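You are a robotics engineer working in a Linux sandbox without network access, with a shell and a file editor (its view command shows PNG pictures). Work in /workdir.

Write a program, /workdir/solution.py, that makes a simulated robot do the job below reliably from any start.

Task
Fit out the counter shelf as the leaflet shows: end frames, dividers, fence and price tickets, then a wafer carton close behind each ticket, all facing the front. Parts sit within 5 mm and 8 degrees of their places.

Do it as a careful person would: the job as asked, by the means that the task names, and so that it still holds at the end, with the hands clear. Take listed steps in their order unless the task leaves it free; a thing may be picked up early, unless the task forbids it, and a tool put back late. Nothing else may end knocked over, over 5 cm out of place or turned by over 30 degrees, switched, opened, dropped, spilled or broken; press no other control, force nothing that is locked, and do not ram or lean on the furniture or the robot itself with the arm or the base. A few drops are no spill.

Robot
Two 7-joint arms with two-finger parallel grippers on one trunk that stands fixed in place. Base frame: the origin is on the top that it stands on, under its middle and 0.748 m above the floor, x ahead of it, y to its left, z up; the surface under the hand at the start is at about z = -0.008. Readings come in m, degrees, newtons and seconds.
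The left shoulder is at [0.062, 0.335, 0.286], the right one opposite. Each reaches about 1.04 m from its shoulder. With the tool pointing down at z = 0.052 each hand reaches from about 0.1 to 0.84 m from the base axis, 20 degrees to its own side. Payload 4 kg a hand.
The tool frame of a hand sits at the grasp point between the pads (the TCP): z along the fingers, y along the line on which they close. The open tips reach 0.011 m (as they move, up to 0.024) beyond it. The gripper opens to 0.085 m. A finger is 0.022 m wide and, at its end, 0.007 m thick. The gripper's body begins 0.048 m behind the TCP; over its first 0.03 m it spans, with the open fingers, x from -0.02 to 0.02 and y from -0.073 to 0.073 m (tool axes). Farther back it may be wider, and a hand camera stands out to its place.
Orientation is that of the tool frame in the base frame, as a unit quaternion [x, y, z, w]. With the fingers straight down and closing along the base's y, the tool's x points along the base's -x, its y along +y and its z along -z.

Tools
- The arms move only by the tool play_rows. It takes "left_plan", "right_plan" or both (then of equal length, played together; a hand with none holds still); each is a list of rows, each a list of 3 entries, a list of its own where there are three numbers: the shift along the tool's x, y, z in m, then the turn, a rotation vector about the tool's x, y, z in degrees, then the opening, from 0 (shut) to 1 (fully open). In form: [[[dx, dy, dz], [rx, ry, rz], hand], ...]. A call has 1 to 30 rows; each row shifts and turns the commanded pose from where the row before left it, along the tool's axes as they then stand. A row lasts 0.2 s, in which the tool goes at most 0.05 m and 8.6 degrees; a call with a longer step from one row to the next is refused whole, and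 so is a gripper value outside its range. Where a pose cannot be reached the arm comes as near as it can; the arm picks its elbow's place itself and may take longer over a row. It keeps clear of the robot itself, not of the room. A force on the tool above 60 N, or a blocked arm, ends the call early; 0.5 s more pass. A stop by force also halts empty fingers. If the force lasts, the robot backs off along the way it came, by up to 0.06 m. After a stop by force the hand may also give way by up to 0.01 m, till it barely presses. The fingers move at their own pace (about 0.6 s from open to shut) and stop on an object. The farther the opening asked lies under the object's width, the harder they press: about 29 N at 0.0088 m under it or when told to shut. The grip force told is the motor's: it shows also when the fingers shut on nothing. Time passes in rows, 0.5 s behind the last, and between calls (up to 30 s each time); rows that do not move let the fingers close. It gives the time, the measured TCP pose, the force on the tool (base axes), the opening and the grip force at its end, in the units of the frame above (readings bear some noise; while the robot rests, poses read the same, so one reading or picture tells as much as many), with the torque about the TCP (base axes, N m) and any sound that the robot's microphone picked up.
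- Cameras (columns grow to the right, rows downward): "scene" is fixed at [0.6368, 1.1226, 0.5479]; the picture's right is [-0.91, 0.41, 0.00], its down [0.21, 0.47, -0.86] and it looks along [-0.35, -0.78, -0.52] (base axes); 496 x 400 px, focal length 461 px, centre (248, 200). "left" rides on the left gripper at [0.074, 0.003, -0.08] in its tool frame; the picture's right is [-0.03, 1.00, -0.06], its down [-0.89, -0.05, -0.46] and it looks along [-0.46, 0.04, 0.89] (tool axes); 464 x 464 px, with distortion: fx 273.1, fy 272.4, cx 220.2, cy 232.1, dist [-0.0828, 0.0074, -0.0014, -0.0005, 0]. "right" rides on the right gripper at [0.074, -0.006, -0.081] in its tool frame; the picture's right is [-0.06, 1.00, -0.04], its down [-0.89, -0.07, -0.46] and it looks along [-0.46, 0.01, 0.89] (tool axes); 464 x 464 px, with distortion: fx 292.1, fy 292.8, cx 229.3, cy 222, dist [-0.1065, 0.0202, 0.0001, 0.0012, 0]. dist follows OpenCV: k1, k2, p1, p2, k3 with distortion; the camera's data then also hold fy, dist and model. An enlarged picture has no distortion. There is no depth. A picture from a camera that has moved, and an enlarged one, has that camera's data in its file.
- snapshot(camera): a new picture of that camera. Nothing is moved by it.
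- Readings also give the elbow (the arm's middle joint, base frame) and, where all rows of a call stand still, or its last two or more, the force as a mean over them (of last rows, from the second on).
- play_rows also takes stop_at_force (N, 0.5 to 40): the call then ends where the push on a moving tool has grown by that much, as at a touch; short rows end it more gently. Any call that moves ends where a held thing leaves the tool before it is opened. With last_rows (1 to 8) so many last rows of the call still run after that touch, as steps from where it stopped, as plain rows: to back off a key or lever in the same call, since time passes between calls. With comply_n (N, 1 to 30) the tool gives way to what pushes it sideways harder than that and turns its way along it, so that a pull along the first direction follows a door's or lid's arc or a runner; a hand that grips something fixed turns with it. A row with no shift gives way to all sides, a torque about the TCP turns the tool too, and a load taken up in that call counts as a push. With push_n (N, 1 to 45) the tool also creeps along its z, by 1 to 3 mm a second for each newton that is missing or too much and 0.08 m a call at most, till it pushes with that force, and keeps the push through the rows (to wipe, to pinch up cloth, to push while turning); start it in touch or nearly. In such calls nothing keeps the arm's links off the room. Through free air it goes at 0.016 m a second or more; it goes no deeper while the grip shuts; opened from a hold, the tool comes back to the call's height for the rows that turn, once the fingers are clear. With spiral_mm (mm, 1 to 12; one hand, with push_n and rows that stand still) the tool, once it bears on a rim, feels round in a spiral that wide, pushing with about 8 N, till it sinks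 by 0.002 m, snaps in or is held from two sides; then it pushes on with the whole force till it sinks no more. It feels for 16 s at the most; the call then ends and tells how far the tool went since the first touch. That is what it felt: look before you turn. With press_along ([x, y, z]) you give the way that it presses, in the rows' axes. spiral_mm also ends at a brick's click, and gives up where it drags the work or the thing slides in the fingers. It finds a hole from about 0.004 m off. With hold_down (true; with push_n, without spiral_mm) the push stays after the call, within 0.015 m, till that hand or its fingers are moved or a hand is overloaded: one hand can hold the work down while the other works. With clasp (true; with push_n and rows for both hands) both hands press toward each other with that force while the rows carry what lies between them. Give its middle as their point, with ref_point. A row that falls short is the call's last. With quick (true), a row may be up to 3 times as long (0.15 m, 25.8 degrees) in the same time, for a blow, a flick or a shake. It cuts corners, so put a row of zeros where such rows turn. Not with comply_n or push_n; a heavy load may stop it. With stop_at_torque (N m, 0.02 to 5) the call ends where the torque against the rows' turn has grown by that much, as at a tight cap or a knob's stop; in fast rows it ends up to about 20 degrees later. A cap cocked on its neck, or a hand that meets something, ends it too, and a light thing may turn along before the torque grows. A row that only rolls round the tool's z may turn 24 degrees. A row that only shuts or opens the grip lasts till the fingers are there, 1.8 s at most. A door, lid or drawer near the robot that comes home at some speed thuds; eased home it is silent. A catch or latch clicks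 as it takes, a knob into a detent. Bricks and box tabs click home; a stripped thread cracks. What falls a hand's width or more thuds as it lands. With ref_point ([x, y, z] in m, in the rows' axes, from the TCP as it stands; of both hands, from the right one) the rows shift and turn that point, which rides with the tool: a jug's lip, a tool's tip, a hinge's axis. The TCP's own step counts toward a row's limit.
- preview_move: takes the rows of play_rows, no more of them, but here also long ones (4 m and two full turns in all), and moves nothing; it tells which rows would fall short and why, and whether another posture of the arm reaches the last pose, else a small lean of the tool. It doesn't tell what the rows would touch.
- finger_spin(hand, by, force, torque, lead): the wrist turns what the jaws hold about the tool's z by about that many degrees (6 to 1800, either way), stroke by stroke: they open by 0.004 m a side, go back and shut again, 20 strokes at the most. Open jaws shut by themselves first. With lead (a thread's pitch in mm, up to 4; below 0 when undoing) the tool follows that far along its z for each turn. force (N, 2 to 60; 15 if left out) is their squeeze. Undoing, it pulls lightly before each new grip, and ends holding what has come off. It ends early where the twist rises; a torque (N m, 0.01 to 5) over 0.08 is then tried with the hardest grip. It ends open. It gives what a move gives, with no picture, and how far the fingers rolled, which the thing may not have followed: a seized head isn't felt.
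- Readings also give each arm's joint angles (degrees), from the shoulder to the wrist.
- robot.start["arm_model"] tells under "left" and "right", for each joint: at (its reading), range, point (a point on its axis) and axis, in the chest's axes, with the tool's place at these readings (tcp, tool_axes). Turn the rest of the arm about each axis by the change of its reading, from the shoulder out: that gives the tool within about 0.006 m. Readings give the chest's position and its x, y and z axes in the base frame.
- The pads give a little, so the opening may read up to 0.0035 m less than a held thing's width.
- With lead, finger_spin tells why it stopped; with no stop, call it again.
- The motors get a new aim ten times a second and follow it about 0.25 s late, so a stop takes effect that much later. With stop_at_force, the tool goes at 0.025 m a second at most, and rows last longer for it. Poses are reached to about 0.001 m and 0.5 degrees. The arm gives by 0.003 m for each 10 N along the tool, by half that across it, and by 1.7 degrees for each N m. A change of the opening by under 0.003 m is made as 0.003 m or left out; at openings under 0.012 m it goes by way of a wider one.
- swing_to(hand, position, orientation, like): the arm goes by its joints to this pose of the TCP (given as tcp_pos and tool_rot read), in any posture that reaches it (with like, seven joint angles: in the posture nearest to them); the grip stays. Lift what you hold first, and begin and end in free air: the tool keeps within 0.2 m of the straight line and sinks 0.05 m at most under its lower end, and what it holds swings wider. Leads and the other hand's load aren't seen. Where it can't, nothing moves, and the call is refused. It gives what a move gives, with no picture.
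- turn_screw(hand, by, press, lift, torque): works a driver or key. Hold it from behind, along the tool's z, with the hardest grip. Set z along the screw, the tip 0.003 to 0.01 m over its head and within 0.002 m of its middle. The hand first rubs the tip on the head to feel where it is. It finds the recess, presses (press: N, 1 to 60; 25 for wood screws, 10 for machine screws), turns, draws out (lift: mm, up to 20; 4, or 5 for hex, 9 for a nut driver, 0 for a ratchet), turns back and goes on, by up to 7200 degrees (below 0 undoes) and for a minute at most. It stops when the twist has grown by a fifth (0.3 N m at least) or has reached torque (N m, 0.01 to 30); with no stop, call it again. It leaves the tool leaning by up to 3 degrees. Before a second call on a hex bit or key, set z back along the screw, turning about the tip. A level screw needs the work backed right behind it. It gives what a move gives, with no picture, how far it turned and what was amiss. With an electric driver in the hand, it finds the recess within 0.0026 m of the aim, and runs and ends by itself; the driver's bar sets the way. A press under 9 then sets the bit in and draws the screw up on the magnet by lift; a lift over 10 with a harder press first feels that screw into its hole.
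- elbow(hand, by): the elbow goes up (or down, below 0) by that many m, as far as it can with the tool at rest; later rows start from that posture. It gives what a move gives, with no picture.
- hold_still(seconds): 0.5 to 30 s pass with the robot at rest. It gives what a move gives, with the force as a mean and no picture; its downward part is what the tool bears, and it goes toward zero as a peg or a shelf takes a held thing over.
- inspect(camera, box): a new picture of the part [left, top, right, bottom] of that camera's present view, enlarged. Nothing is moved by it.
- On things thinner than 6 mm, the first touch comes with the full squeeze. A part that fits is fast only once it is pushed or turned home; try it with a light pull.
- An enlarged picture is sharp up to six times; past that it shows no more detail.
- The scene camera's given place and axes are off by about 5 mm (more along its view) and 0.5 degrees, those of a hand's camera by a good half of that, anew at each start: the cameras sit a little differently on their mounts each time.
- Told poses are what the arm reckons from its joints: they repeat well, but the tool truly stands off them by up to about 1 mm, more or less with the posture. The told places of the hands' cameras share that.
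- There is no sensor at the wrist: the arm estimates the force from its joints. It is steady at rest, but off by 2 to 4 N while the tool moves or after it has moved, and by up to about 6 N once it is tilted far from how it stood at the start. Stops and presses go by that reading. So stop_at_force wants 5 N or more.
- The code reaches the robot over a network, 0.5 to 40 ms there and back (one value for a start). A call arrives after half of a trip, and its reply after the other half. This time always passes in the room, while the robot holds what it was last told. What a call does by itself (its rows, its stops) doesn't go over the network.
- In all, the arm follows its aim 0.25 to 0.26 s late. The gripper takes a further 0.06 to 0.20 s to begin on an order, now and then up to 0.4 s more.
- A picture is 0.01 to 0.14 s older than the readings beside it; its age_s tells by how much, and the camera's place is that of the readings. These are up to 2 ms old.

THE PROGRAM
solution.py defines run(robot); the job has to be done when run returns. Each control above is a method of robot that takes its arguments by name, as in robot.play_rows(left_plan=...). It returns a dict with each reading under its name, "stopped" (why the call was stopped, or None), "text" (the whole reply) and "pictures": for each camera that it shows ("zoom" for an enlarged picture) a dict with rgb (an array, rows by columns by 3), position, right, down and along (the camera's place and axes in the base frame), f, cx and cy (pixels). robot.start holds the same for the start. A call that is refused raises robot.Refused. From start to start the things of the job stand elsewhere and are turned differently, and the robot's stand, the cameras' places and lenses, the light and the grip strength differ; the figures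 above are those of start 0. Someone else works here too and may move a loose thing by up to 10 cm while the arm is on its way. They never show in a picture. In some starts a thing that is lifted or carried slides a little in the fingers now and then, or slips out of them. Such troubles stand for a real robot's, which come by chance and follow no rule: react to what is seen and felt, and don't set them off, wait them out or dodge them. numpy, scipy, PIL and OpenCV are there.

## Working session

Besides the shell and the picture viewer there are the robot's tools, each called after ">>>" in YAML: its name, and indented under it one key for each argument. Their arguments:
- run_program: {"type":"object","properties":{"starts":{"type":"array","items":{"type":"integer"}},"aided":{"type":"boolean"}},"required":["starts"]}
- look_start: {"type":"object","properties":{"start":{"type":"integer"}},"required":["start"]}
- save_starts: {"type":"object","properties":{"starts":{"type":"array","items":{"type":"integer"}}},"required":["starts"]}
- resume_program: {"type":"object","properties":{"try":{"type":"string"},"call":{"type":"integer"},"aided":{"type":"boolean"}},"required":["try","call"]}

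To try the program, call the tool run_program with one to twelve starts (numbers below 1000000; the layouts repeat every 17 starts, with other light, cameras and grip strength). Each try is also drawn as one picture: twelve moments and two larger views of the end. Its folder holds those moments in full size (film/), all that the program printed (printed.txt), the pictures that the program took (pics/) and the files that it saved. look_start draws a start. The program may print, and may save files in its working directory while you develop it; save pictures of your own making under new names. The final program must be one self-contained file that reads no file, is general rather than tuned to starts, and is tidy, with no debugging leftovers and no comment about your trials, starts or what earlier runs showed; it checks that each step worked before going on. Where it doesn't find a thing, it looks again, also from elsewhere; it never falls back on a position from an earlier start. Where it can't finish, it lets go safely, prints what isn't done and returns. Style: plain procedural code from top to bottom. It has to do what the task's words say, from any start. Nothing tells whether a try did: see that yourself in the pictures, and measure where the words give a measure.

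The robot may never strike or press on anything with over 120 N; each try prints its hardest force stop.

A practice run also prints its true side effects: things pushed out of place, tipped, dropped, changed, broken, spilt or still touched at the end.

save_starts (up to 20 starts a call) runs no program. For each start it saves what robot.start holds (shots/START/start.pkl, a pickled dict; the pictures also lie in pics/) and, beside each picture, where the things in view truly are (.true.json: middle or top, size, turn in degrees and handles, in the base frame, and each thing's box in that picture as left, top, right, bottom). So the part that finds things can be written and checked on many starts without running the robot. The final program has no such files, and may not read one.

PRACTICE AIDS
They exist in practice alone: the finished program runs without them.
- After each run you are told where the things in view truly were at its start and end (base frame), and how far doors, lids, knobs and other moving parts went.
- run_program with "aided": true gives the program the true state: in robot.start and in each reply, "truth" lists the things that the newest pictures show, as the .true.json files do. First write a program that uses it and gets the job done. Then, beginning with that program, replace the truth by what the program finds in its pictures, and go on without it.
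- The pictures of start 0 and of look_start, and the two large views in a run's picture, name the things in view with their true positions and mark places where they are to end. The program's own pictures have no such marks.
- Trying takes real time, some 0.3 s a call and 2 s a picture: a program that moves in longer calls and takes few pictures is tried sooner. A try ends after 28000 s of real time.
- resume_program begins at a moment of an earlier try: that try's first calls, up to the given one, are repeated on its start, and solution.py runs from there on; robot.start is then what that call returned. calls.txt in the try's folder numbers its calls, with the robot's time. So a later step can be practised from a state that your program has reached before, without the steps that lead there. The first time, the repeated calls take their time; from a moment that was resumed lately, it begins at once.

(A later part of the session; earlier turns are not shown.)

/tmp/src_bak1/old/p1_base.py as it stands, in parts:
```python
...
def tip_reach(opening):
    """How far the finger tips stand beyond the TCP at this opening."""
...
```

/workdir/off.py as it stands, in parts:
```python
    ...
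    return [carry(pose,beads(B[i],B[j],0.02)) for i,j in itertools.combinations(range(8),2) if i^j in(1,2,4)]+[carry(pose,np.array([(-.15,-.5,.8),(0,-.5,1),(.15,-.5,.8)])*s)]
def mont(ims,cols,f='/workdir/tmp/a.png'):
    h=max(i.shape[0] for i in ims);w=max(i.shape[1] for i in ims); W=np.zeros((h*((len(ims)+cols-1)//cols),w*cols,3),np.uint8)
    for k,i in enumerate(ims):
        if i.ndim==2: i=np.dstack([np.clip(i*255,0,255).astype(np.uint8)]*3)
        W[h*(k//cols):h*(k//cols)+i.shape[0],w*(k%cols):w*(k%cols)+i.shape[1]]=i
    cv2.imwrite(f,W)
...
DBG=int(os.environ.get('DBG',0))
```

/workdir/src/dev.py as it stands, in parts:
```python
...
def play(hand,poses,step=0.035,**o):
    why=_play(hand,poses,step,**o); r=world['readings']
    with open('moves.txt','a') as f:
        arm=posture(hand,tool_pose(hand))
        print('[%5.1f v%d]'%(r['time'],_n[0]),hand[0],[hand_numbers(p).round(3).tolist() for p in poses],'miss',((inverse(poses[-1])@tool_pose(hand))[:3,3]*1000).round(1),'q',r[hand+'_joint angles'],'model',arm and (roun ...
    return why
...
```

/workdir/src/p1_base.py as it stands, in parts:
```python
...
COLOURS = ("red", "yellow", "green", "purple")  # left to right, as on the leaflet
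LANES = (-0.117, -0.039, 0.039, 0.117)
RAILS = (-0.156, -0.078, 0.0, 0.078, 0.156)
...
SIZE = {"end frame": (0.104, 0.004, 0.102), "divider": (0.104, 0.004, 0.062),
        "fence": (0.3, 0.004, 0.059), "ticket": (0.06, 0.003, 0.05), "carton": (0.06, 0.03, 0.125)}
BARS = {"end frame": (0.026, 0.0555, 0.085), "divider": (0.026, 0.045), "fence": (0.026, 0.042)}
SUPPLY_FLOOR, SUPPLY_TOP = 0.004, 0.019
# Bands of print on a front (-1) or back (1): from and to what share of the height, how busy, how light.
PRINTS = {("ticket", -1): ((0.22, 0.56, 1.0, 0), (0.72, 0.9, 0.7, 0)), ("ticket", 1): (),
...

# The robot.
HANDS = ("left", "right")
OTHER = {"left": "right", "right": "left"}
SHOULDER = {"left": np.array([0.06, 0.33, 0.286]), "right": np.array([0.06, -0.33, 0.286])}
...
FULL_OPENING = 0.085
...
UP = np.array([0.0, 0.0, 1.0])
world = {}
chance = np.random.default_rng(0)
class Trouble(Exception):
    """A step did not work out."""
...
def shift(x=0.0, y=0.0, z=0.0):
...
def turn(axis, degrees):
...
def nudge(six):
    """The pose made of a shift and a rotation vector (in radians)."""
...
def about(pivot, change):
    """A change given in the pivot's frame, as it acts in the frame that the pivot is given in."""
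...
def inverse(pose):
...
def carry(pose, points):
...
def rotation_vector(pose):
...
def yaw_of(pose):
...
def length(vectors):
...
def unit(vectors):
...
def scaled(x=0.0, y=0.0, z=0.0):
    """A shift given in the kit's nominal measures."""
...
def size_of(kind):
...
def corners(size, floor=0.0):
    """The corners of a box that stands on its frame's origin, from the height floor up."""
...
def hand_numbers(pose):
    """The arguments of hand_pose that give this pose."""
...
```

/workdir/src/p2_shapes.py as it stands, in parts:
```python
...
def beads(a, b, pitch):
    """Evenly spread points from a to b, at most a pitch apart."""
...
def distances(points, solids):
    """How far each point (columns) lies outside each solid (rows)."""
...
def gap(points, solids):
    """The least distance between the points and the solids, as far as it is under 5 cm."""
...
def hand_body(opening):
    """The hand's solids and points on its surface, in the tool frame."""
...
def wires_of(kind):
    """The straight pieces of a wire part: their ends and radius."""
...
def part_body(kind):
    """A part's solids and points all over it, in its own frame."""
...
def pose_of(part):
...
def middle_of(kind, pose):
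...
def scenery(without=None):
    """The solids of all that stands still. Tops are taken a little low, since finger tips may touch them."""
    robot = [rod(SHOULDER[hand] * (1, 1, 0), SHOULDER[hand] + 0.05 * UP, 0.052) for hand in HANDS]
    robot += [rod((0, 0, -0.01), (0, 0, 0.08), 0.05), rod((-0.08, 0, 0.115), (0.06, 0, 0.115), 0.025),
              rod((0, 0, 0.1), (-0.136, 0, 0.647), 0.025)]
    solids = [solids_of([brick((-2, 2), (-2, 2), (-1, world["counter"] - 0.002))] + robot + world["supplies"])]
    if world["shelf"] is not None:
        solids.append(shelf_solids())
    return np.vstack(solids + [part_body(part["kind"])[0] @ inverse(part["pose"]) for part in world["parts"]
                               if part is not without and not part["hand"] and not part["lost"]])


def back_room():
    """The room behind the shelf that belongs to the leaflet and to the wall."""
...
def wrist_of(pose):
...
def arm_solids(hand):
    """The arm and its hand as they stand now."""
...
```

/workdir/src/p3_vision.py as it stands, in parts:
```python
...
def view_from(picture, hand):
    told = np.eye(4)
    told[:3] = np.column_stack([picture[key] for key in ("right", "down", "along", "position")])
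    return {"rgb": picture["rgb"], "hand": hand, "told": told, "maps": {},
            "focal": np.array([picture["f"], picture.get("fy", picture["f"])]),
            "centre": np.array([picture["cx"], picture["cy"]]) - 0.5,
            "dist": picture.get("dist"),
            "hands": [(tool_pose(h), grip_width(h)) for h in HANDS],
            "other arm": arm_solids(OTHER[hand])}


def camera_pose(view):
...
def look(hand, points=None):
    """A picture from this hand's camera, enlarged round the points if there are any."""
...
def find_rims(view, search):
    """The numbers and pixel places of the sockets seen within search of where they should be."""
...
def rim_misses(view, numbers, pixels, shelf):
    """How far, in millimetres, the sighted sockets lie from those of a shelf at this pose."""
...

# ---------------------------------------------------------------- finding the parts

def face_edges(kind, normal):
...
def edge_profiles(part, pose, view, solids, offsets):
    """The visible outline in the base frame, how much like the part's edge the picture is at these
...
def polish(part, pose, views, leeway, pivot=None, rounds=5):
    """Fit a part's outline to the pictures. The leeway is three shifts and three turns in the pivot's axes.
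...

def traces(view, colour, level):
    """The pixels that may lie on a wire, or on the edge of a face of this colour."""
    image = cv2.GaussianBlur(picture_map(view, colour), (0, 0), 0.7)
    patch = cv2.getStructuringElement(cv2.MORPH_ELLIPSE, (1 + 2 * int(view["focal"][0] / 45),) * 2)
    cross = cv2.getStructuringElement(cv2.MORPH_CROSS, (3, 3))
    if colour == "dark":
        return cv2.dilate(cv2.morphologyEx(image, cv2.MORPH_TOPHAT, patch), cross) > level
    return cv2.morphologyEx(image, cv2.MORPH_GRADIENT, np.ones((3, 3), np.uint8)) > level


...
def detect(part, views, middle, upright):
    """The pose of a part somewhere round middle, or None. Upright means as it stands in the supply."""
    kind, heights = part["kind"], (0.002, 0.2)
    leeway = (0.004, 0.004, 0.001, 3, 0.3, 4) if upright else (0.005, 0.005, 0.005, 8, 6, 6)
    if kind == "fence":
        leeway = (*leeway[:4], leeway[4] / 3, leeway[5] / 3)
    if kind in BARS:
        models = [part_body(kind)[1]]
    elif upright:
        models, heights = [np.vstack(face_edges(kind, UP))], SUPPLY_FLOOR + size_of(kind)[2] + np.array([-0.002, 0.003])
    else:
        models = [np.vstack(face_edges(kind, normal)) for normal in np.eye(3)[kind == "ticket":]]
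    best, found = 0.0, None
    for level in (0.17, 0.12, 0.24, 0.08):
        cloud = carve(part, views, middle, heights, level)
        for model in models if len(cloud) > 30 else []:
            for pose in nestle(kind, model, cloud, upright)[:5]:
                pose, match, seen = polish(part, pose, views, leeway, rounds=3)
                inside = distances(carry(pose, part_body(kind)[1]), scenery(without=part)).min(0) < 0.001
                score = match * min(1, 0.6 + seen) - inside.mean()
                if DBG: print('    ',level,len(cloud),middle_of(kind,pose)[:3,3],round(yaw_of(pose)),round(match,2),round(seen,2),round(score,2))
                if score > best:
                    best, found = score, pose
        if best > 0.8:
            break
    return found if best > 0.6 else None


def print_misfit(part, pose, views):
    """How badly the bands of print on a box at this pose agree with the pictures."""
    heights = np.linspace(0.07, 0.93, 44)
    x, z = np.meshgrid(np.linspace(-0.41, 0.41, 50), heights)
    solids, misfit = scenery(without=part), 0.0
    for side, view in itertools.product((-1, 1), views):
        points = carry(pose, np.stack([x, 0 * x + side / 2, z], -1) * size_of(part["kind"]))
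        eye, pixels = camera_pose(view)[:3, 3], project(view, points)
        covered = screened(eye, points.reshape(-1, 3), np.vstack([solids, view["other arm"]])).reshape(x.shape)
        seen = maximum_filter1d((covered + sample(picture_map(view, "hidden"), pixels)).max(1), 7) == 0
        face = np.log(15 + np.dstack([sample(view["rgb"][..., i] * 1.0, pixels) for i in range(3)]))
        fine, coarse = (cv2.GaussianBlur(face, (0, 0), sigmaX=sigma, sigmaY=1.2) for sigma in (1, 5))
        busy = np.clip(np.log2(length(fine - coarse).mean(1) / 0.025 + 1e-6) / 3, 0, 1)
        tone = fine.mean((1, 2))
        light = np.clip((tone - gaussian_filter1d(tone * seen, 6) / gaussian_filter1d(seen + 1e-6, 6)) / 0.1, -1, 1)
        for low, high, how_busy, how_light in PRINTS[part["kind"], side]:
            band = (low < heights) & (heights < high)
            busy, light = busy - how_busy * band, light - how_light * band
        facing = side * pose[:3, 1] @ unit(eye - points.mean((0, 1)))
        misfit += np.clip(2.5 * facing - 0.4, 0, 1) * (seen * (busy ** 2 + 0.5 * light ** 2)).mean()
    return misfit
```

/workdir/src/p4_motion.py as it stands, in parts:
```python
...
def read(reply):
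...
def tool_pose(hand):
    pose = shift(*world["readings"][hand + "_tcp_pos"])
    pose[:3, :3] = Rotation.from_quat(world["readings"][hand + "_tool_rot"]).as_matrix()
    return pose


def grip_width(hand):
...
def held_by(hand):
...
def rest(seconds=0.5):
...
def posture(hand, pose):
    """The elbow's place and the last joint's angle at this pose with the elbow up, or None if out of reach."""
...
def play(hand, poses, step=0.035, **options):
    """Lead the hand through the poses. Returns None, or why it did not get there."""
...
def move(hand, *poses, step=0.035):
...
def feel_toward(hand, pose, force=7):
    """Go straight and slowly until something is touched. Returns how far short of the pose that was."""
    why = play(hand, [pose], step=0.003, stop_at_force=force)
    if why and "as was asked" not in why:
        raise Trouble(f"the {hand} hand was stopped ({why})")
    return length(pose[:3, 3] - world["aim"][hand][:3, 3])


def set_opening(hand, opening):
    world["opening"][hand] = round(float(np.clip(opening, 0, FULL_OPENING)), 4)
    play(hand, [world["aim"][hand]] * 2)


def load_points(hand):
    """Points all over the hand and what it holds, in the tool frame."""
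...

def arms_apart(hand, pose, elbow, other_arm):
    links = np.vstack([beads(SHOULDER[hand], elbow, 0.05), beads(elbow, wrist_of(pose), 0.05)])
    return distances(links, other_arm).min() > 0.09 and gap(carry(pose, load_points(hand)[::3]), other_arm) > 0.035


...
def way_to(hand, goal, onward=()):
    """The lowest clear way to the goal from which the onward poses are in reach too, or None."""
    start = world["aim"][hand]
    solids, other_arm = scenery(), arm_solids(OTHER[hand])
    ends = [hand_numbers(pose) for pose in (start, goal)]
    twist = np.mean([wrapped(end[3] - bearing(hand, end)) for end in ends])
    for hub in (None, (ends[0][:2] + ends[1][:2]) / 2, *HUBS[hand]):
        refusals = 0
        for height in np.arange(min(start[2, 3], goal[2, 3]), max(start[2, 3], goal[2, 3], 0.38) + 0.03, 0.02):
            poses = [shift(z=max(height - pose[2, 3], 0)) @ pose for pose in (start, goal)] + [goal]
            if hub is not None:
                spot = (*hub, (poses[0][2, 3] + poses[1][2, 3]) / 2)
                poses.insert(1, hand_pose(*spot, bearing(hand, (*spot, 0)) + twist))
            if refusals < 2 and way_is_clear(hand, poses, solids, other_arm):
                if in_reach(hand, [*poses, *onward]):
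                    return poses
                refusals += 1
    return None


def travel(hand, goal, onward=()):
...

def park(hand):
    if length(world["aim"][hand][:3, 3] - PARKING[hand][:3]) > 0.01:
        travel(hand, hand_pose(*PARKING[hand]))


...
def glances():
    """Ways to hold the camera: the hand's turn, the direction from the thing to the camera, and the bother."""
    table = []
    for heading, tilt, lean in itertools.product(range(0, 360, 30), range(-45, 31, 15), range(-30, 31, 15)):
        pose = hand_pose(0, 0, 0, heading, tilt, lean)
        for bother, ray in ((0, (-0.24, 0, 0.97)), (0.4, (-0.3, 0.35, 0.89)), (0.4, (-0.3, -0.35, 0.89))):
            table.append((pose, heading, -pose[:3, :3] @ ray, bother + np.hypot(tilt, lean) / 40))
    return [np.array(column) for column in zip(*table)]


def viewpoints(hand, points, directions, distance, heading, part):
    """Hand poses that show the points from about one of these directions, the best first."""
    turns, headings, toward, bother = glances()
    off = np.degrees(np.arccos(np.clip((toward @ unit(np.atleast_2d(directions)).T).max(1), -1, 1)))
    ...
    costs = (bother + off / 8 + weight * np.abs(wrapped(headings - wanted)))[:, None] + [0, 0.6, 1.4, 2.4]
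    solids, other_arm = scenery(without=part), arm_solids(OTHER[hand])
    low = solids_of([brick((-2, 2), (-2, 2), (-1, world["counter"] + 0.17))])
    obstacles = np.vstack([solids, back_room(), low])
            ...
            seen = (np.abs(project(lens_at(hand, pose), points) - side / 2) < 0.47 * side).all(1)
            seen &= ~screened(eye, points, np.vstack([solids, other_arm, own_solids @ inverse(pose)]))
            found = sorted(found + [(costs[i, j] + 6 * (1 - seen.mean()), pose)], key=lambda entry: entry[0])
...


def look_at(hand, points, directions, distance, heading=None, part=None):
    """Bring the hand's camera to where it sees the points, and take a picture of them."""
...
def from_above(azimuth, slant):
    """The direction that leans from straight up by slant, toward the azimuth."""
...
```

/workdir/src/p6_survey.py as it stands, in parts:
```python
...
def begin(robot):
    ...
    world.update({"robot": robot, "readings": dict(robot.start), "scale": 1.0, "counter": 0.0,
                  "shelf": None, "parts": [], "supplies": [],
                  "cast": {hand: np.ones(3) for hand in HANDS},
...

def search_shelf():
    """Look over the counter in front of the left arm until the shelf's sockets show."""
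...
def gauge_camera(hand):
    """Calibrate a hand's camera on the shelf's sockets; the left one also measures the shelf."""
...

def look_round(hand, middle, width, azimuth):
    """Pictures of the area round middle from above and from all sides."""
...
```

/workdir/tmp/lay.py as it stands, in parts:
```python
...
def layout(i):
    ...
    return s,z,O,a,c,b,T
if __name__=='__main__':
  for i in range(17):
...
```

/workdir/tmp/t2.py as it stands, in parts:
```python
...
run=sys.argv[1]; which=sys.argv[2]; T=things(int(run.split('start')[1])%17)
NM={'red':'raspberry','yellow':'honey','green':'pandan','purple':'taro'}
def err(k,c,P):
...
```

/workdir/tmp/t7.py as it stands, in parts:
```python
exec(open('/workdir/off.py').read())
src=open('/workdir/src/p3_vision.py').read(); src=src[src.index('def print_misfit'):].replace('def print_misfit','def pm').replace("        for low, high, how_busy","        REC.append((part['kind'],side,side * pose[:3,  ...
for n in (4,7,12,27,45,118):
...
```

```bash
cd /workdir; python3 - <<'E'
s=open('src/p1_base.py').read()
a=s.index('# Bands of print'); b=s.index('\n# The robot.')
s=s[:a]+'''# How busy and how light the print on a front (-1) or a back (1) is at each tenth of the height.
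PRINTS = {("ticket", -1): ((0.3, 0.6, 0.9, 1.0, 1.0, 0.5, 0.3, 0.7, 0.5), (0.5, 0.3, -0.3, -0.4, 0.0, 0.7, -0.7, 0.6, -0.4)),
          ("ticket", 1): ((0.0,) * 9, (0.0,) * 9),
          ("carton", -1): ((0.3, 0.2, 0.2, 0.3, 0.3, 0.4, 0.8, 0.8, 0.3), (-0.3, -0.6, 0.3, 0.5, -0.9, 0.2, 1.0, -0.8, -0.2)),
          ("carton", 1): ((0.4, 0.8, 0.9, 0.9, 0.5, 0.1, 0.3, 0.3, 0.1), (-0.5, -0.2, 0.2, 0.8, 0.1, -0.9, 0.3, 0.6, -0.3))}
'''+s[b:]
open('src/p1_base.py','w').write(s)
s=open('src/p3_vision.py').read()
a=s.index("        for low, high, how_busy"); b=s.index("        facing = side")
s=s[:a]+'''        busy_print, light_print = (np.interp(10 * heights, range(1, 10), row) for row in PRINTS[part["kind"], side])
'''+s[b:]
s=s.replace("(seen * (busy ** 2 + 0.5 * light ** 2)).mean()","(seen * ((busy - busy_print) ** 2 + (light - light_print) ** 2 / 3)).mean()")
s=s.replace("                if DBG: print('    ',level,len(cloud),middle_of(kind,pose)[:3,3],round(yaw_of(pose)),round(match,2),round(seen,2),round(score,2))\n","")
open('src/p3_vision.py','w').write(s)

s=open('src/p4_motion.py').read()
s=s.replace('''def arms_apart(''','''def arm_and_load(hand):
    part = held_by(hand)
    load = [part_body(part["kind"])[0] @ inverse(pose_of(part))] if part else []
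    return np.vstack([arm_solids(hand), *load])


def arms_apart(''')
s=s.replace("solids, other_arm = scenery(), arm_solids(OTHER[hand])","solids, other_arm = scenery(), arm_and_load(OTHER[hand])")
s=s.replace('''    solids, other_arm = scenery(without=part), arm_solids(OTHER[hand])
''','''    solids, other_arm = np.vstack([scenery(without=part), arm_solids(OTHER[hand])]), arm_and_load(OTHER[hand])
''').replace("np.vstack([solids, other_arm, own_solids @ inverse(pose)])","np.vstack([solids, own_solids @ inverse(pose)])")
s=s.replace('''        for bother, ray in ((0, (-0.24, 0, 0.97)), (0.4, (-0.3, 0.35, 0.89)), (0.4, (-0.3, -0.35, 0.89))):''','''        for bother, ray in ((0, (-0.24, 0, 0.97)), (0.4, (0, 0, 1)), (0.4, (-0.3, 0.35, 0.89)), (0.4, (-0.3, -0.35, 0.89))):''')
s=s.replace("why = play(hand, [pose], step=0.003, stop_at_force=force)","why = play(hand, [pose], step=0.004, stop_at_force=force)")
open('src/p4_motion.py','w').write(s)
E
python3 tmp/t5.py | grep carton | cut -d' ' -f1-3,6- | paste - - 
cat > src/p5_grasps.py <<'E'


# ---------------------------------------------------------------- choosing grasps and routes

def handles_of(kind):
    """Where a part can be taken: the spot, the way in, the closing direction, the width, the depth and the bother.

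    A handle without depth is a pinch with the finger tips, for a part that lies flat.
    """
    size, axes = size_of(kind), np.eye(3)
    middle = size[2] / 2 * UP
    if kind in BARS:
        for x in (0, -0.018, 0.018, -0.034, 0.034) + ((-0.06, 0.06, -0.1, 0.1) if kind == "fence" else ()):
            yield np.array([x, 0, size[2]]), -UP, axes[1], size[1], 0.028, abs(x) / 0.04
        for (a, b, radius), roll in itertools.product(wires_of(kind), (-30, 0, 30, 150, 180, 210)):
            way = Rotation.from_rotvec(np.radians(roll) * unit(b - a)).apply(axes[1])
            for spot in beads(a, b, 0.018)[1:-1] if radius > 0.0013 else []:
                bother = 3 + length(spot - 1.2 * middle) / 0.02 + (roll % 180 != 0)
                yield spot, way, np.cross(way, unit(b - a)), 2 * radius, 0.0, bother
        return
    for across, inward, along in itertools.permutations(range(3)):
        if size[across] > 0.07 or size[along] < 0.01:
            continue
        spare = size[along] / 2 - 0.016
        depths = [0.0] if size[inward] < 0.01 else [0.017, 0.013] if kind == "ticket" else [0.028, 0.02]
        for side, share, depth in itertools.product((-1, 1), (0, -0.5, 0.5, -1, 1) if spare > 0.005 else (0,), depths):
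            spot = middle + side * size[inward] / 2 * axes[inward] + share * spare * axes[along]
            bother = 1.5 * (across != 1) + 0.5 * abs(share) + 0.6 * (depth < depths[0])
            yield spot, -side * axes[inward], axes[across], size[across], depth, bother


@functools.lru_cache(maxsize=None)
def grasps_of(kind):
    """All grasps of a part; tool is the tool's pose in the part's frame."""
    size, grasps = size_of(kind), []
    for spot, way, closing, width, depth, bother in handles_of(kind):
        margin = (0.02 if depth else 0.008) if kind in BARS else 0.018 if kind == "carton" else 0.013
        opening = round(min(width + margin, FULL_OPENING), 3)
        pitches = (0, -10, 10, -20, 20, -32, 32, -45, 45) if depth else (0,)
        for side, pitch in itertools.product((-1, 1), pitches):
            tool = shift(*spot)
            tool[:3, :3] = np.column_stack([np.cross(side * closing, way), side * closing, way])
            tips = tool @ turn("y", pitch) @ shift(z=depth)
            tool = tips @ shift(z=-tip_reach(width))
            overhang = np.abs(tips[:3, 3] - size[2] / 2 * UP) - np.maximum(size / 2 - 0.008, 0.014)
            room = distances(carry(inverse(tool), part_body(kind)[1]), hand_body(opening)[0]).min()
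            if room > 0.001 and (not depth or overhang.max() < 0):
                grasps.append({"tool": tool, "width": width, "depth": depth, "opening": opening, "number": len(grasps),
                               "bother": bother + abs(pitch) / 60 + max(0.004 - room, 0) / 0.002})
    return grasps


def stand_off(tool, grasp):
    """Where the hand stops before it goes in for a grasp."""
    return tool @ shift(z=-grasp["depth"] - 0.04)


def awkwardness(part, pose, giver=None):
    """How awkward each grasp (columns) is for each hand (rows) with the part at this pose; infinite if impossible."""
    grasps, solids, behind = grasps_of(part["kind"]), scenery(without=part), back_room()
    if giver:
        solids = np.vstack([solids, arm_solids(giver)])
    table = np.full((len(HANDS), len(grasps)), np.inf)
    for grasp in grasps:
        tool = pose @ grasp["tool"]
        slant = np.degrees(np.arccos(np.clip(-tool[2, 2], -1, 1)))
        if slant > (75 if giver else 55):
            continue
        costs = table[:, grasp["number"]]
        for row, hand in enumerate(HANDS):
            poses = (tool, stand_off(tool, grasp), shift(z=0 if giver else 0.15) @ tool)
            arms = [posture(hand, each) for each in poses] if hand != giver else [None]
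            if all(arms) and np.ptp([twist for _, twist in arms]) < 60:
                stretch = max(abs(length(wrist_of(each) - SHOULDER[hand]) - 0.485) for each in poses)
                failures = sum(hand == other and np.abs((inverse(tool) @ failed - np.eye(4)) * (1, 1, 1, 15)).max() < 0.2
                               for other, failed in part["failures"])
                costs[row] = max(stretch - 0.21, 0) / 0.02 + max(abs(arms[0][1]) - 110, 0) / 40 + 2 * failures
        if np.isfinite(costs).any():
            points = carry(tool, hand_body(grasp["opening"])[1])
            room = gap(np.vstack([points, points[::2] - 0.02 * tool[:3, 2], points[1::2] + (not giver) * 0.02 * UP]), solids)
            costs += slant / 40 + max(0.008 - room, 0) / 0.002 + 3 * (gap(points[::5], behind) < 0) if room > 0.0015 else np.inf
    return table


def goal_poses(part):
    """The poses at which the part is in its place."""
    return [world["shelf"] @ part["place"] @ turn("z", yaw) for yaw in ((0, 180) if part["kind"] in BARS else (0,))]


def stations(part):
    """Free places on the shelf where the part can be stood, to be taken again in another way."""
    family = [other for other in world["parts"] if SIZE[other["kind"]][:2] == SIZE[part["kind"]][:2]]
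    places = [world["shelf"] @ other["place"] @ scaled(y=0.04 * (part["kind"] == "carton")) for other in family]
    return [place @ turn("z", yaw) for place in places for yaw in (0, 180)
            if all(other is part or other["lost"] or length((other["pose"] - place)[:3, 3]) > 0.05 for other in family)]


def routes(part):
    """Poses to set the part down at, and for each the bother up to its place, by hand and grasp."""
    poses = goal_poses(part)
    tables = [awkwardness(part, pose) for pose in poses]
    direct = np.min(tables, axis=0) + [grasp["bother"] for grasp in grasps_of(part["kind"])]
    for pose in stations(part):
        table = awkwardness(part, pose)
        poses.append(pose)
        tables.append(table + 4 + (table + direct).min())
    return poses, np.array(tables)


def meeting_pose(part, grasps):
    """A pose in the air at which each hand can hold the part by its grasp, or None."""
    left, right = (grasps[hand]["tool"] for hand in HANDS)
    points = {hand: carry(grasps[hand]["tool"], hand_body(grasps[hand]["opening"])[1]) for hand in HANDS}
    if not (-0.6 < left[:3, 2] @ right[:3, 2] < 0.5
            and gap(points["right"], hand_body(grasps["left"]["opening"])[0] @ inverse(left)) > 0.007):
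        return None
    across, down = unit((right - left)[:3, 2]), unit((right + left)[:3, 2])
    frame = np.eye(4)
    frame[:3, :3] = np.cross(down, across), across, -down
    body = np.vstack([*points.values(), part_body(part["kind"])[1]])[::3]
    solids = np.vstack([scenery(without=part), back_room()])
    spots = carry(world["shelf"], [(x, 0.05, z) for x in (-0.16, -0.05, 0.06, 0.17) for z in (0.21, 0.29)])
    for spot in sorted(spots, key=lambda spot: length(spot - pose_of(part)[:3, 3])):
        for yaw in (-30, -15, -45, 0):
            pose = shift(*spot) @ turn("z", yaw) @ frame @ shift(z=-size_of(part["kind"])[2] / 2)
            arms = [posture(hand, pose @ grasps[hand]["tool"] @ shift(z=z)) for hand in HANDS for z in (0.02, -0.08)]
            if all(arm and abs(arm[1]) < 150 for arm in arms) and gap(carry(pose, body), solids) > 0.025:
                return pose
    return None


def exchange(part, hand, grasp, onward, times=2):
    """A pose at which to offer the part to the other hand so that it can get to its place, or None."""
    other = OTHER[hand]
    costs = onward[HANDS.index(other)]
    firm = [each for each in grasps_of(part["kind"]) if each["depth"] and abs(each["tool"][:3, 2] @ grasp["tool"][:3, 2]) < 0.6]
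    for next_grasp in sorted(firm, key=lambda each: each["bother"] + min(costs[each["number"]], 20))[:20 * times]:
        arrives = np.isfinite(costs[next_grasp["number"]])
        pose = meeting_pose(part, {hand: grasp, other: next_grasp}) if arrives or times > 1 else None
        if pose is not None and (arrives or exchange(part, other, next_grasp, onward, times - 1) is not None):
            return pose
    return None


def stands_upright(pose):
    return pose[2, 2] > 0.98


def ranked_grasps(part):
    """Ways to take the part that lead to its place, the best first: the hand, the grasp and the tool's pose."""
    grasps, pose = grasps_of(part["kind"]), pose_of(part)
    leans, poses = [0], [pose]
    if part["kind"] == "ticket" and part["supply"]:
        leans = (0, -3, 3, -6, 6)
        slot = shift(*carry(pose, 0.008 * UP)) @ turn("z", yaw_of(pose))
        poses = [slot @ turn("x", lean) @ shift(z=-0.008) for lean in leans]
    onward = routes(part)[1].min(0)
    costs = np.array([awkwardness(part, each, part["hand"]) + abs(lean) / 6 for lean, each in zip(leans, poses)])
    costs += np.minimum(onward, 14) + [grasp["bother"] for grasp in grasps]
    for i, row, number in zip(*np.unravel_index(np.argsort(costs, axis=None)[:24], costs.shape)):
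        hand, grasp = HANDS[row], grasps[number]
        if np.isfinite(costs[i, row, number]):
            if np.isfinite(onward[row, number]) or exchange(part, hand, grasp, onward) is not None:
                yield hand, grasp, poses[i] @ grasp["tool"]
E
```

```text
4 carton red 0.106 [0.501 0.295 0.82 ]	4 carton yellow 42 0.05 [0.175 0.073 0.223]
4 carton green 42 0.01 [0.103 0.043 0.165]	4 carton purple 40 0.077 [0.55  0.302 0.84 ]
7 carton red 0.102 [0.289 0.052 0.08 ]	7 carton yellow 43 0.09 [0.296 0.171 0.113]
7 carton green 43 0.083 [0.316 0.195 0.263]	7 carton purple -135 0.051 [0.297 0.151 0.392]
12 carton red 0.044 [0.365 0.212 0.466]	12 carton yellow 38 0.017 [0.073 0.043 0.103]
12 carton green -142 0.025 [0.086 0.028 0.044]	12 carton purple -142 0.087 [0.298 0.157 0.158]
27 carton red 0.07 [0.317 0.213 0.298]	27 carton yellow 39 0.11 [0.25  0.186 0.266]
27 carton green -141 0.036 [0.314 0.212 0.431]	27 carton purple -141 0.036 [0.336 0.219 0.455]
45 carton red 0.017 [0.158 0.09  0.228]	45 carton yellow 52 0.027 [0.152 0.09  0.233]
45 carton green 52 0.05 [0.282 0.163 0.242]	45 carton purple 52 0.055 [0.22  0.153 0.201]
118 carton red 0.076 [0.379 0.229 0.615]	118 carton yellow 47 0.052 [0.26  0.111 0.474]
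118 carton green -132 0.139 [0.263 0.147 0.2  ]	118 carton purple 48 0.075 [0.339 0.193 0.505]
```

```bash
cd /workdir; python3 - <<'E'
s=open('src/p6_survey.py').read()
s=s.replace('"supplies": [],','"supplies": {},')
s=s[:s.index('def look_round')]+'''def list_parts():
    """The parts in the leaflet's order, each with its place on the shelf."""
    rails = [("end frame", RAILS[0]), ("end frame", RAILS[-1])] + [("divider", x) for x in RAILS[1:-1]]
    entries = [(kind, "dark", scaled(x, 0.05, 0.03) @ turn("z", 90)) for kind, x in rails]
    entries += [("ticket", colour, scaled(x, -0.054, 0.008)) for colour, x in zip(COLOURS, LANES)]
    entries += [("fence", "dark", scaled(0, -0.024, 0.03))]
    entries += [("carton", colour, scaled(x, 0.0025, 0.03)) for colour, x in zip(COLOURS, LANES)]
    return [{"kind": kind, "colour": colour, "place": place, "supply": "block" if kind in BARS else "insert",
             "pose": None, "home": None, "lost": True, "doubtful": False, "sureness": 0.0,
             "hand": None, "grip": None, "grasp": None, "failures": []} for kind, colour, place in entries]


def name_of(part):
    return part["kind"] if part["kind"] in BARS else f"{part['colour']} {part['kind']}"


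def frame_points(part, *poses):
    """A few points spread over the part at these poses, to aim a camera at."""
    box = corners(size_of(part["kind"]))
    return np.vstack([carry(pose, np.vstack([box, (box + box.mean(0)) / 2])) for pose in poses])


def viewer(point):
    """The hand whose camera gets best at this point; the other one makes way."""
    near_right, near_left = (length((point - SHOULDER[hand])[:2]) for hand in ("right", "left"))
    hand = "right" if near_right < 0.6 or (near_left < 0.2 and near_right < 0.7) else "left"
    park(OTHER[hand])
    return hand


def look_round(hand, middle, width, azimuth):
    """Pictures of the area round middle from above and from all sides."""
    area = carry(shift(*middle[:2], world["counter"]) @ turn("z", azimuth), corners((width, width, 0.12), 0.03))
    directions = [UP] + [from_above(azimuth + angle, 22) for angle in (0, 72, 144, 216, 288)]
    rise(hand)
    set_opening(hand, FULL_OPENING)
    return [look_at(hand, area, direction, 0.36) for direction in directions]


def read_prints(part, pose, views, flips):
    """The pose turned by that one of the flips which suits the prints; the first has the benefit of the doubt."""
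    options = [about(middle_of(part["kind"], pose), flip) @ pose for flip in flips]
    if part["kind"] in BARS:
        return pose
    misfits = np.array([print_misfit(part, option, views) for option in options])
    misfits[0] -= part["sureness"]
    part["sureness"] = min(np.diff(np.sort(misfits))[0], 0.25)
    return options[misfits.argmin()]


def half_turns():
    """The turns about its middle after which a box fills the same room; the first two keep it upright."""
    return [np.eye(4)] + [turn(axis, 180) for axis in "zxy"]


def at_home(part):
    return part["pose"] is None or (part["home"] is not None and length((pose_of(part) - part["home"])[:3, 3]) < 0.008)


def survey(supply):
    """Find the parts that stand in the drilled block or in the delivery insert."""
    hand, x, width = ("left", -0.29, 0.3) if supply == "block" else ("right", 0.29, 0.24)
    parts = [part for part in world["parts"] if part["supply"] == supply and at_home(part)]
    parts.sort(key=lambda part: -np.prod(SIZE[part["kind"]]))
    park(OTHER[hand])
    rise(hand)
    world["supplies"].pop(supply, None)
    for part in parts:
        part.update(lost=True, home=None)
    for y, azimuth in ((0.02, -90), (0.08, -54), (-0.04, -72)):
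        missing = [part for part in parts if part["lost"]]
        middle = carry(world["shelf"], (x, y, 0))
        views = look_round(hand, middle, width, yaw_of(world["shelf"]) + azimuth) if missing else []
        for part in missing:
            pose = detect(part, views, middle, upright=True)
            if pose is not None:
                part.update(pose=fit_standing(part, pose, views)[0], lost=False)
        for part in missing:
            if not part["lost"]:
                part["pose"] = part["home"] = read_prints(part, part["pose"], views, half_turns()[:2])
                part["doubtful"] = part["kind"] not in BARS and part["sureness"] < 0.05
    feet = [carry(part["pose"], corners(size_of(part["kind"]))[:4])[:, :2] for part in parts if not part["lost"]]
    if feet:
        middle, sides, angle = cv2.minAreaRect(np.float32(np.vstack(feet)))
        rim = cv2.boxPoints((middle, np.add(sides, 0.028), angle))
        world["supplies"][supply] = np.array([[(x, y, world["counter"] + z) for x, y in rim] for z in (0, SUPPLY_TOP - 0.002)])


def examine(part):
    """Look closely at a part from two sides and bring its pose up to date; if it is not there it is lost."""
    pose = part["pose"]
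    hand, points = viewer(pose[:3, 3]), frame_points(part, pose)
    rise(hand)
    views = [look_at(hand, points, from_above(yaw_of(pose) + side, 28), 0.26, part=part) for side in (-90, 90)]
    leeway = (0.006, 0.006, 0.004, 6, *[0.4 / size_of(part["kind"])[0]] * 2)
    pose, match, _ = polish(part, pose, views, leeway)
    if match > 0.6:
        part.update(pose=read_prints(part, pose, views, half_turns()[:2 if at_home(part) else 4]), doubtful=False)
    elif at_home(part):
        survey(part["supply"])
    else:
        part["lost"] = True


def search_for(part):
    """Look for a lost part, first where it was last and then all over the counter."""
    last = part["pose"] if part["pose"] is not None else world["shelf"]
    places = carry(world["shelf"], [(0, 0, 0), (-0.3, 0, 0), (0.3, 0, 0), (0.15, 0.2, 0), (-0.2, 0.2, 0)])
    for middle in (last[:3, 3], *sorted(places, key=lambda place: length(place - last[:3, 3]))):
        views = look_round(viewer(middle), middle, 0.22, 360 * chance.random())
        slots = [slot for slot in (part["home"], *stations(part)[::2]) if slot is not None]
        fits = [fit_standing(part, slot, views) for slot in slots if length(slot[:2, 3] - middle[:2]) < 0.15]
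        pose = next((pose for pose, match, seen in fits if match > 0.8 and seen > 0.25), None)
        pose = detect(part, views, middle, upright=False) if pose is None else pose
        if pose is not None:
            flips = sorted(half_turns(), key=lambda flip: length(rotation_vector(inverse(last) @ pose @ flip)))
            part["sureness"] = 0.02
            part.update(pose=read_prints(part, pose, views, flips), lost=False, doubtful=True)
            return
    raise Trouble("it was not found")
'''
open('src/p6_survey.py','w').write(s)

s=open('src/p2_shapes.py').read()
s=s.replace('robot + world["supplies"])]','robot + [*world["supplies"].values()])]')
open('src/p2_shapes.py','w').write(s)

s=open('src/p3_vision.py').read()
s=s.replace('''def traces(''','''def fit_standing(part, pose, views):
    """Polish the pose of a part that stands upright, where a thin one may lean a little."""
    lean, twist = 0.7 if part["kind"] == "carton" else 3, 0.15 / size_of(part["kind"])[0]
    return polish(part, pose, views, (0.003, 0.002, 0.001, lean, twist / 4, twist), pivot=pose @ shift(z=0.01), rounds=4)


def traces(''')
s=s.replace('''# ---------------------------------------------------------------- finding the parts
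''','''def shelf_drift(views):
    """The level shift and turn that brings the shelf to where its sockets are seen, or None if too few are."""
    sightings = [(view, *find_rims(view, 0.005)) for view in views]
    if sum(len(numbers) for _, numbers, _ in sightings) < 3:
        return None

    def misses(x):
        shelf = world["shelf"] @ nudge([x[0], x[1], 0, 0, 0, x[2]])
        return np.concatenate([x * (30, 30, 20)] + [rim_misses(*sighting, shelf) for sighting in sightings])

    x, y, angle = least_squares(misses, np.zeros(3), loss="soft_l1", f_scale=0.3, x_scale=1e-3).x
    return nudge([x, y, 0, 0, 0, angle])


# ---------------------------------------------------------------- finding the parts
''')
open('src/p3_vision.py','w').write(s)

s=open('src/p4_motion.py').read()
s=s.replace('''def set_opening(hand, opening):
    world["opening"][hand] = round(float(np.clip(opening, 0, FULL_OPENING)), 4)
    play(hand, [world["aim"][hand]] * 2)
''','''def set_opening(hand, opening):
    opening = round(float(np.clip(opening, 0, FULL_OPENING)), 4)
    if opening != world["opening"][hand] or abs(opening - grip_width(hand)) > 0.002:
        world["opening"][hand] = opening
        play(hand, [world["aim"][hand]] * 2)
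''')
s=s.replace('''def park(hand):''','''def rise(hand):
    """Lift the hand straight up above everything on the counter, as far as the arm reaches."""
    pose = world["aim"][hand]
    lifts = np.arange(world["counter"] + 0.2 - pose[2, 3], 0, -0.01)
    lift = next((lift for lift in lifts if posture(hand, shift(z=lift) @ pose)), 0)
    if lift:
        move(hand, shift(z=lift) @ pose, step=0.02)


def park(hand):''')
open('src/p4_motion.py','w').write(s)
E
cat > src/p7_job.py <<'E'


# ---------------------------------------------------------------- handling the parts

def is_gripped(hand, grasp):
    if grasp["width"] < 0.01:
        return 0.0012 < grip_width(hand) < grasp["width"] + 0.003
    return world["readings"][hand + "_grip_force"] > 2 and abs(grip_width(hand) - grasp["width"]) < 0.006


def close_on(hand, grasp):
    """Shut on a thin part; squeeze a wide one only as hard as it takes."""
    if grasp["width"] < 0.01:
        set_opening(hand, 0)
        return
    for under in (0.0035, 0.0066):
        set_opening(hand, grasp["width"] - under)
        if world["readings"][hand + "_grip_force"] > 4.5:
            return


def let_go(hand, grasp):
    """Open the fingers a little and draw them back."""
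    set_opening(hand, min(grasp["opening"], grasp["width"] + 0.01))
    feel_toward(hand, world["aim"][hand] @ shift(z=-grasp["depth"] - 0.02), force=10)


def take(part):
    """Pick the part up, or take it out of the other hand."""
    giver = part["hand"]
    for hand, grasp, tool in ranked_grasps(part):
        if not giver:
            park(OTHER[hand])
        set_opening(hand, grasp["opening"])
        way = way_to(hand, stand_off(tool, grasp), [tool])
        part["failures"].append((hand, tool))
        if way:
            break
    else:
        raise Trouble("no hand can get at it")
    move(hand, *way)
    rest()

    pose = pose_of(part)
    spot = tool @ shift(z=tip_reach(grasp["width"]) - grasp["depth"])
    leeway = (0.003, 0.004, 0.001, 1, 0.3, 0.15 / size_of(part["kind"])[0])
    seen_at, match, seen = polish(part, pose, [look(hand, frame_points(part, pose))], leeway, spot, rounds=4)
    aside = (inverse(spot) @ seen_at @ inverse(pose) @ spot)[1, 3]
    if match > 0.55 and abs(aside) < 0.005:
        tool = tool @ shift(y=aside)
    elif seen > 0.2 and not giver and not part.pop("looked again", False):
        part["failures"].pop()
        part["looked again"] = True
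        raise Trouble("it is not where it was")

    tip_travel = tip_reach(grasp["width"]) - tip_reach(grasp["opening"])
    beyond = 0 if grasp["depth"] else 0.006 + tip_travel
    shortfall = feel_toward(hand, tool @ shift(z=beyond))
    if shortfall < beyond + 0.002:
        if shortfall > 0:
            move(hand, world["aim"][hand] @ shift(z=-tip_travel - 0.0003))
        close_on(hand, grasp)
    if not is_gripped(hand, grasp):
        let_go(hand, grasp)
        raise Trouble("the fingers did not get hold of it")

    given_by = part["grip"]
    part.update(hand=hand, grip=grasp, grasp=grasp["tool"] @ inverse(tool) @ tool_pose(hand))
    if giver:
        let_go(giver, given_by)
    else:
        gripped_at = world["aim"][hand]
        way_out = pose_of(part)[:3, 2] if stands_upright(pose) else UP
        if feel_toward(hand, shift(*0.028 * way_out) @ gripped_at, force=15) > 0.002:
            feel_toward(hand, gripped_at, force=15)
            part["hand"] = None
            let_go(hand, grasp)
            raise Trouble("it is stuck")
    part["failures"].pop()


def watch(part, points, avoid=None):
    """A picture of the held part by the free hand, from well beside the plane of the pads."""
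    closing = tool_pose(part["hand"])[:3, 1]
    directions = np.array([from_above(azimuth, slant) for azimuth in range(0, 360, 15) for slant in (5, 25, 45, 58)])
    suitable = np.abs(directions @ closing) > 0.6
    if avoid is not None:
        suitable &= directions @ unit(camera_pose(avoid)[:3, 3] - points.mean(0)) < 0.85
    return look_at(OTHER[part["hand"]], points, directions[suitable], 0.27, part=part)


def measure_grasp(part, views, leeway=(0.006, 0.0005, 0.01, 0.5, 4, 0.3)):
    """See how the part sits in the fingers now. Returns whether the pictures tell."""
    tool = tool_pose(part["hand"])
    pose, match, seen = polish(part, pose_of(part), views, leeway, pivot=tool @ shift(z=0.012))
    if match > 0.6 and seen > 0.15:
        part["grasp"] = inverse(pose) @ tool
    return match > 0.6 and seen > 0.15


def follow_shelf(views):
    """Move the shelf, with all that stands on it, to where the pictures show it."""
    drift = shelf_drift(views)


def way_down(part, pose):
    """Poses of the part from just above all that is near down to this one, keeping off a leaning end frame."""
    points, solids = part_body(part["kind"])[1], scenery(without=part)

    def room(x, z):
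        return gap(carry(pose @ shift(x, 0, z), points), solids)

    top = 0.016 + next((z for z in np.arange(0.02, 0.15, 0.004) if room(0, z) > 0.011), 0.15)
    aside = max((0, -0.003, 0.003), key=lambda x: min(room(x, 0.08), 0.006))
    steps = [(aside, top), (aside, 0.085), (0, 0.07)] if aside else [(0, top)]
    return [pose @ shift(x, 0, z) for x, z in steps] + [pose]


def lowest_hold(part, pose):
    """How far above this pose the part has to be let go, if the fingers would meet something farther down."""
    points = carry(pose @ part["grasp"], hand_body(part["grip"]["opening"])[1])
    solids = scenery(without=part)
    return next((z for z in np.arange(0, 0.012, 0.001) if gap(points + z * UP, solids) > 0.003), 0)


def set_down(part, pose):
    """Carry the held part to this pose on the shelf, seat it while the other hand watches, and let go."""
    hand, watcher, grip = part["hand"], OTHER[part["hand"]], part["grip"]
    part["failures"].append((hand, pose @ grip["tool"]))
    place = inverse(world["shelf"]) @ pose
    park(watcher)
    travel(hand, way_down(part, pose)[0] @ part["grasp"], [pose @ part["grasp"]])
    set_opening(watcher, FULL_OPENING)
    points = frame_points(part, pose_of(part), pose)
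    view = watch(part, points)
    if not measure_grasp(part, [view]):
        view = watch(part, points, avoid=view)
        if not measure_grasp(part, [view], (0.01, 0.001, 0.012, 2, 12, 1)):
            raise Trouble("it cannot be made out in the fingers")
    flip = inverse(read_prints(part, pose_of(part), [view], half_turns())) @ pose_of(part)
    if not np.allclose(flip, np.eye(4)):
        part.update(grasp=flip @ part["grasp"],
                    grip=min(grasps_of(part["kind"]), key=lambda each: np.abs(each["tool"] - flip @ grip["tool"]).sum()))
        raise Trouble("it is the wrong way round")

    for x, y in ((0, 0), (0, 0), (0, 0.002), (0, -0.002), (0.002, 0), (-0.002, 0)):
        follow_shelf([look(hand)])
        pose = world["shelf"] @ place
        way = [each @ shift(x, y) for each in way_down(part, pose)]
        height = lowest_hold(part, pose)
        for each in way[:-1] + [shift(z=height) @ way[-1]]:
            if feel_toward(hand, each @ part["grasp"]) > 0:
                break
        measure_grasp(part, [look(watcher, frame_points(part, pose_of(part)))], (0.002, 0.0003, 0.008, 0.3, 2, 0.2))
        if (pose_of(part) - pose)[2, 3] < height + 0.005:
            break
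        feel_toward(hand, shift(z=(way[0] - pose_of(part))[2, 3]) @ world["aim"][hand], force=15)
        measure_grasp(part, [look(watcher, points)], (0.006, 0.0005, 0.01, 0.5, 8, 0.3))
    else:
        raise Trouble("it does not go in")

    part["failures"].pop()
    part.update(hand=None, pose=pose, doubtful=True)
    let_go(hand, grip)
    seen_at, match, seen = fit_standing(part, pose, [look(each, frame_points(part, pose)) for each in HANDS])
    if match > 0.6 and seen > 0.15 and lies_near(part, seen_at, pose):
        part.update(pose=seen_at, doubtful=False)


def hand_over(part, pose):
    """Hold the part out at this pose for the other hand to take."""
    giver, taker = part["hand"], OTHER[part["hand"]]
    park(taker)
    travel(giver, pose @ part["grip"]["tool"])
    set_opening(taker, FULL_OPENING)
    points, away = frame_points(part, pose_of(part)), tool_pose(giver)[:3, 2]
    azimuth = np.degrees(np.arctan2(away[1], away[0]))
    views = [look_at(taker, points, from_above(azimuth + side, slant), 0.22, part=part)
             for side, slant in ((0, 10), (-60, 45), (60, 45))]
    if not measure_grasp(part, views, (0.008, 0.002, 0.005, 12, 12, 3)):
        raise Trouble("it cannot be made out in the fingers")
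    take(part)


def pass_on(part):
    """Bring the held part one step nearer to its place."""
    row, grip = HANDS.index(part["hand"]), part["grip"]
    poses, tables = routes(part)
    costs = tables[:, row, grip["number"]]
    meeting = exchange(part, part["hand"], grip, tables.min(0)) if costs.min() > 16 else None
    if meeting is not None:
        hand_over(part, meeting)
    elif np.isfinite(costs.min()):
        set_down(part, poses[costs.argmin()])
    else:
        lay_aside(part)


def lay_aside(part):
    """Lower the held part to where it was picked up until it touches, and let go."""
    hand = part["hand"]
    way = way_to(hand, shift(z=0.04) @ part["pose"] @ part["grasp"])
    if way:
        move(hand, *way)
    lowest = carry(pose_of(part), part_body(part["kind"])[1])[:, 2].min()
    feel_toward(hand, shift(z=world["counter"] - lowest) @ world["aim"][hand], force=5)
    part.update(pose=pose_of(part), hand=None, doubtful=True)
    let_go(hand, part["grip"])


# ---------------------------------------------------------------- the job

def lies_near(part, pose, wanted):
    """Whether the part is where it is wanted. A seat keeps its part nearer than the pictures can tell."""
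    miss = inverse(middle_of(part["kind"], wanted)) @ middle_of(part["kind"], pose)
    slack = 0.8 if part["kind"] == "carton" else 1.2
    return length(miss[:3, 3]) < slack * 0.005 and length(rotation_vector(miss)) < slack * 8


def is_placed(part):
    return (not (part["lost"] or part["hand"] or part["doubtful"])
            and any(lies_near(part, part["pose"], goal) for goal in goal_poses(part)))


def install(part):
    """Work on one part until it is seen in its place, whatever happens to it on the way."""
    troubles = 0
    for _ in range(30):
        if part["hand"] and not is_gripped(part["hand"], part["grip"]):
            print(f"The {name_of(part)} slipped out of the fingers.")
            part.update(pose=pose_of(part), hand=None, lost=True, failures=[])
        if is_placed(part) or troubles > (2 if part["lost"] else 6):
            break
        step = search_for if part["lost"] else pass_on if part["hand"] else examine if part["doubtful"] else take
        try:
            step(part)
        except (Trouble, world["robot"].Refused) as trouble:
            print(f"The {name_of(part)}: {trouble}.")
            troubles += not part["hand"] or is_gripped(part["hand"], part["grip"])
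            part["doubtful"] = True
    if part["hand"]:
        lay_aside(part)


def review():
    """Look the whole shelf over, and doubt every part that is not seen in its place."""
    park("right")
    set_opening("left", FULL_OPENING)
    yaw = yaw_of(world["shelf"])
    area = carry(world["shelf"] @ scaled(y=0.025), corners(world["scale"] * np.array([0.32, 0.17, 0.15]), 0.04))
    views = [look_at("left", area, from_above(yaw + azimuth, slant), 0.33)
             for azimuth, slant in ((-120, 35), (180, 30), (0, 0), (30, 25))]
    follow_shelf(views)
    for part in filter(is_placed, world["parts"]):
        part["pose"], match, _ = fit_standing(part, part["pose"], views)
        part["doubtful"] = match < 0.6 or not is_placed(part)


def fit_out():
    park("right")
    world["shelf"], world["scale"] = search_shelf()
    gauge_camera("left")
    world["parts"] = list_parts()
    survey("block")
    park("left")
    gauge_camera("right")
    survey("insert")
    for _ in range(3):
        for part in world["parts"]:
            install(part)
        review()
        if all(map(is_placed, world["parts"])):
            return


def run(robot):
    begin(robot)
    for step, *arguments in ((fit_out,), (park, "right"), (park, "left")):
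        try:
            step(*arguments)
        except (Trouble, robot.Refused) as trouble:
            print(f"Stopped: {trouble}.")
    undone = [name_of(part) for part in world["parts"] or list_parts() if not is_placed(part)]
    print("Not done: " + ", ".join(undone) + "." if undone else "The shelf is fitted out.")
E
```

```text
(no output)
```

```bash
cd /workdir; cat > tmp/fake.py <<'E'
exec(open('/workdir/off.py').read())
sys.path.insert(0,'/workdir/tmp'); from lay import things,layout
class Fake:
    class Refused(Exception): pass
    def __init__(s,i):
        s.start=pickle.load(open(f'/workdir/shots/{i}/start.pkl','rb')); s.r={k:v for k,v in s.start.items() if k!='pictures'}; s.r['text']=''; s.r['stopped']=None
        s.T={};s.M={}
        for h in HANDS:
            T=shift(*s.r[h+'_tcp_pos']);T[:3,:3]=Rotation.from_quat(s.r[h+'_tool_rot']).as_matrix(); s.T[h]=T; p=s.start['pictures'][h]
            C=np.eye(4); C[:3]=np.column_stack([p[k] for k in('right','down','along','position')]); s.M[h]=inverse(T)@C
    def play_rows(s,**k):
        for h in HANDS:
            for d,r,o in k.get(h+'_plan',[]):
                assert length(d)<=0.05 and length(r)<=8.6,(d,r)
                s.T[h]=s.T[h]@nudge([*d,*np.radians(r)]); s.r[h+'_grip_width']=max(o*0.085,0.003); s.r['time']+=0.2
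                s.r[h+'_tcp_pos']=s.T[h][:3,3].tolist(); s.r[h+'_tool_rot']=Rotation.from_matrix(s.T[h][:3,:3]).as_quat(); a=posture(h,s.T[h])
                if a: s.r[h+'_elbow']=a[0]; s.r[h+'_joint angles']=[0]*6+[a[1]*(1 if h=='right' else -1)]
        s.r['time']+=0.5; return dict(s.r)
    def hold_still(s,seconds): s.r['time']+=seconds; return dict(s.r)
    def preview_move(s,**k):
        assert len(list(k.values())[0])<=30
        return {'text':''}
    def snapshot(s,camera):
        C=s.T[camera]@s.M[camera]; return {'pictures':{camera:dict(s.start['pictures'][camera],**dict(zip(('right','down','along','position'),C[:3].T)))}}
    def inspect(s,camera,box): return {'pictures':{'zoom':s.snapshot(camera)['pictures'][camera]}}
NM={'red':'raspberry','yellow':'honey','green':'pandan','purple':'taro'}
def setup(i):
    global TRUE
    for f in (part_body,grasps_of): f.cache_clear()
    s,z,O,a,c,b,T=layout(i); begin(Fake(i)); world.update(scale=s,counter=z); TRUE={}
    SH=shift(*O,z)@turn('z',np.degrees(a))
    slots=[shift(*c,z+0.004)@turn('z',np.degrees(b))@scaled(x,y) for x in(-.045,.045) for y in(-.0975,-.1425)]
    for t in T:
        for k in SIZE:
            if k in t['name']:
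                col=next((c for c in COLOURS if c in t['name'] or NM[c] in t['name']),'dark'); P=shift(*t['centre'][:2],z+0.004)@turn('z',t['yaw'])
                TRUE.setdefault((k,col),[]).append(P); slots=[S for S in slots if length((S-P)[:3,3])>0.02]
    for col in COLOURS:
        if ('ticket',col) not in TRUE: TRUE['ticket',col]=[slots.pop()@turn('z',180*chance.integers(2))]
    return SH
def detect(part,views,middle,upright): return TRUE[part['kind'],part['colour']].pop()
SEEN=[]
def polish(part,pose,views,leeway,pivot=None,rounds=5):
    sn=np.mean([edge_profiles(part,pose,v,scenery(part),np.array([0,0.0002]))[3] for v in views]); SEEN.append(int(sn*10)); return pose,1.0,1.0
def print_misfit(part,pose,views): return float(not np.allclose(pose,pose_of(part)))
def is_gripped(h,g): return True
def follow_shelf(v): pass
def close_on(h,g): set_opening(h,g['width'])
_sd=set_down
def set_down(part,pose):
    h=part['hand']; a=hand_numbers(world['aim'][h])[3:]; _sd(part,pose); P=inverse(world['shelf'])@pose
    OUT.append('%s(%d,%d)>%d(%d)'%(h[0].upper(),a[1],a[2],P[0,3]*1000/world['scale'],hand_numbers(world['aim'][h])[4]))
_ho=hand_over
def hand_over(part,pose): OUT.append(part['hand'][0].upper()+'-HO'); _ho(part,pose)
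OUT=[]
if __name__=='__main__':
  for i in map(int,sys.argv[1:]):
    t0=time.time(); SH=setup(i); park('right'); world['shelf']=SH; world['parts']=list_parts(); survey('block'); survey('insert')
    for p in world['parts']:
        OUT.clear(); SEEN.clear(); install(p); print(i,name_of(p),is_placed(p),*OUT,SEEN,flush=True)
    SEEN.clear(); review(); print(i,'review',SEEN,world['readings']['time'],time.time()-t0)
E
(python3 tmp/fake.py 0 > tmp/o1.txt 2>&1 & python3 tmp/fake.py 4 > tmp/o2.txt 2>&1; wait); cat tmp/o1.txt tmp/o2.txt
```

```text
Still running in the background as job /tmp/bash_jobs.1000/6999c0751e05 (pid 3313).
```

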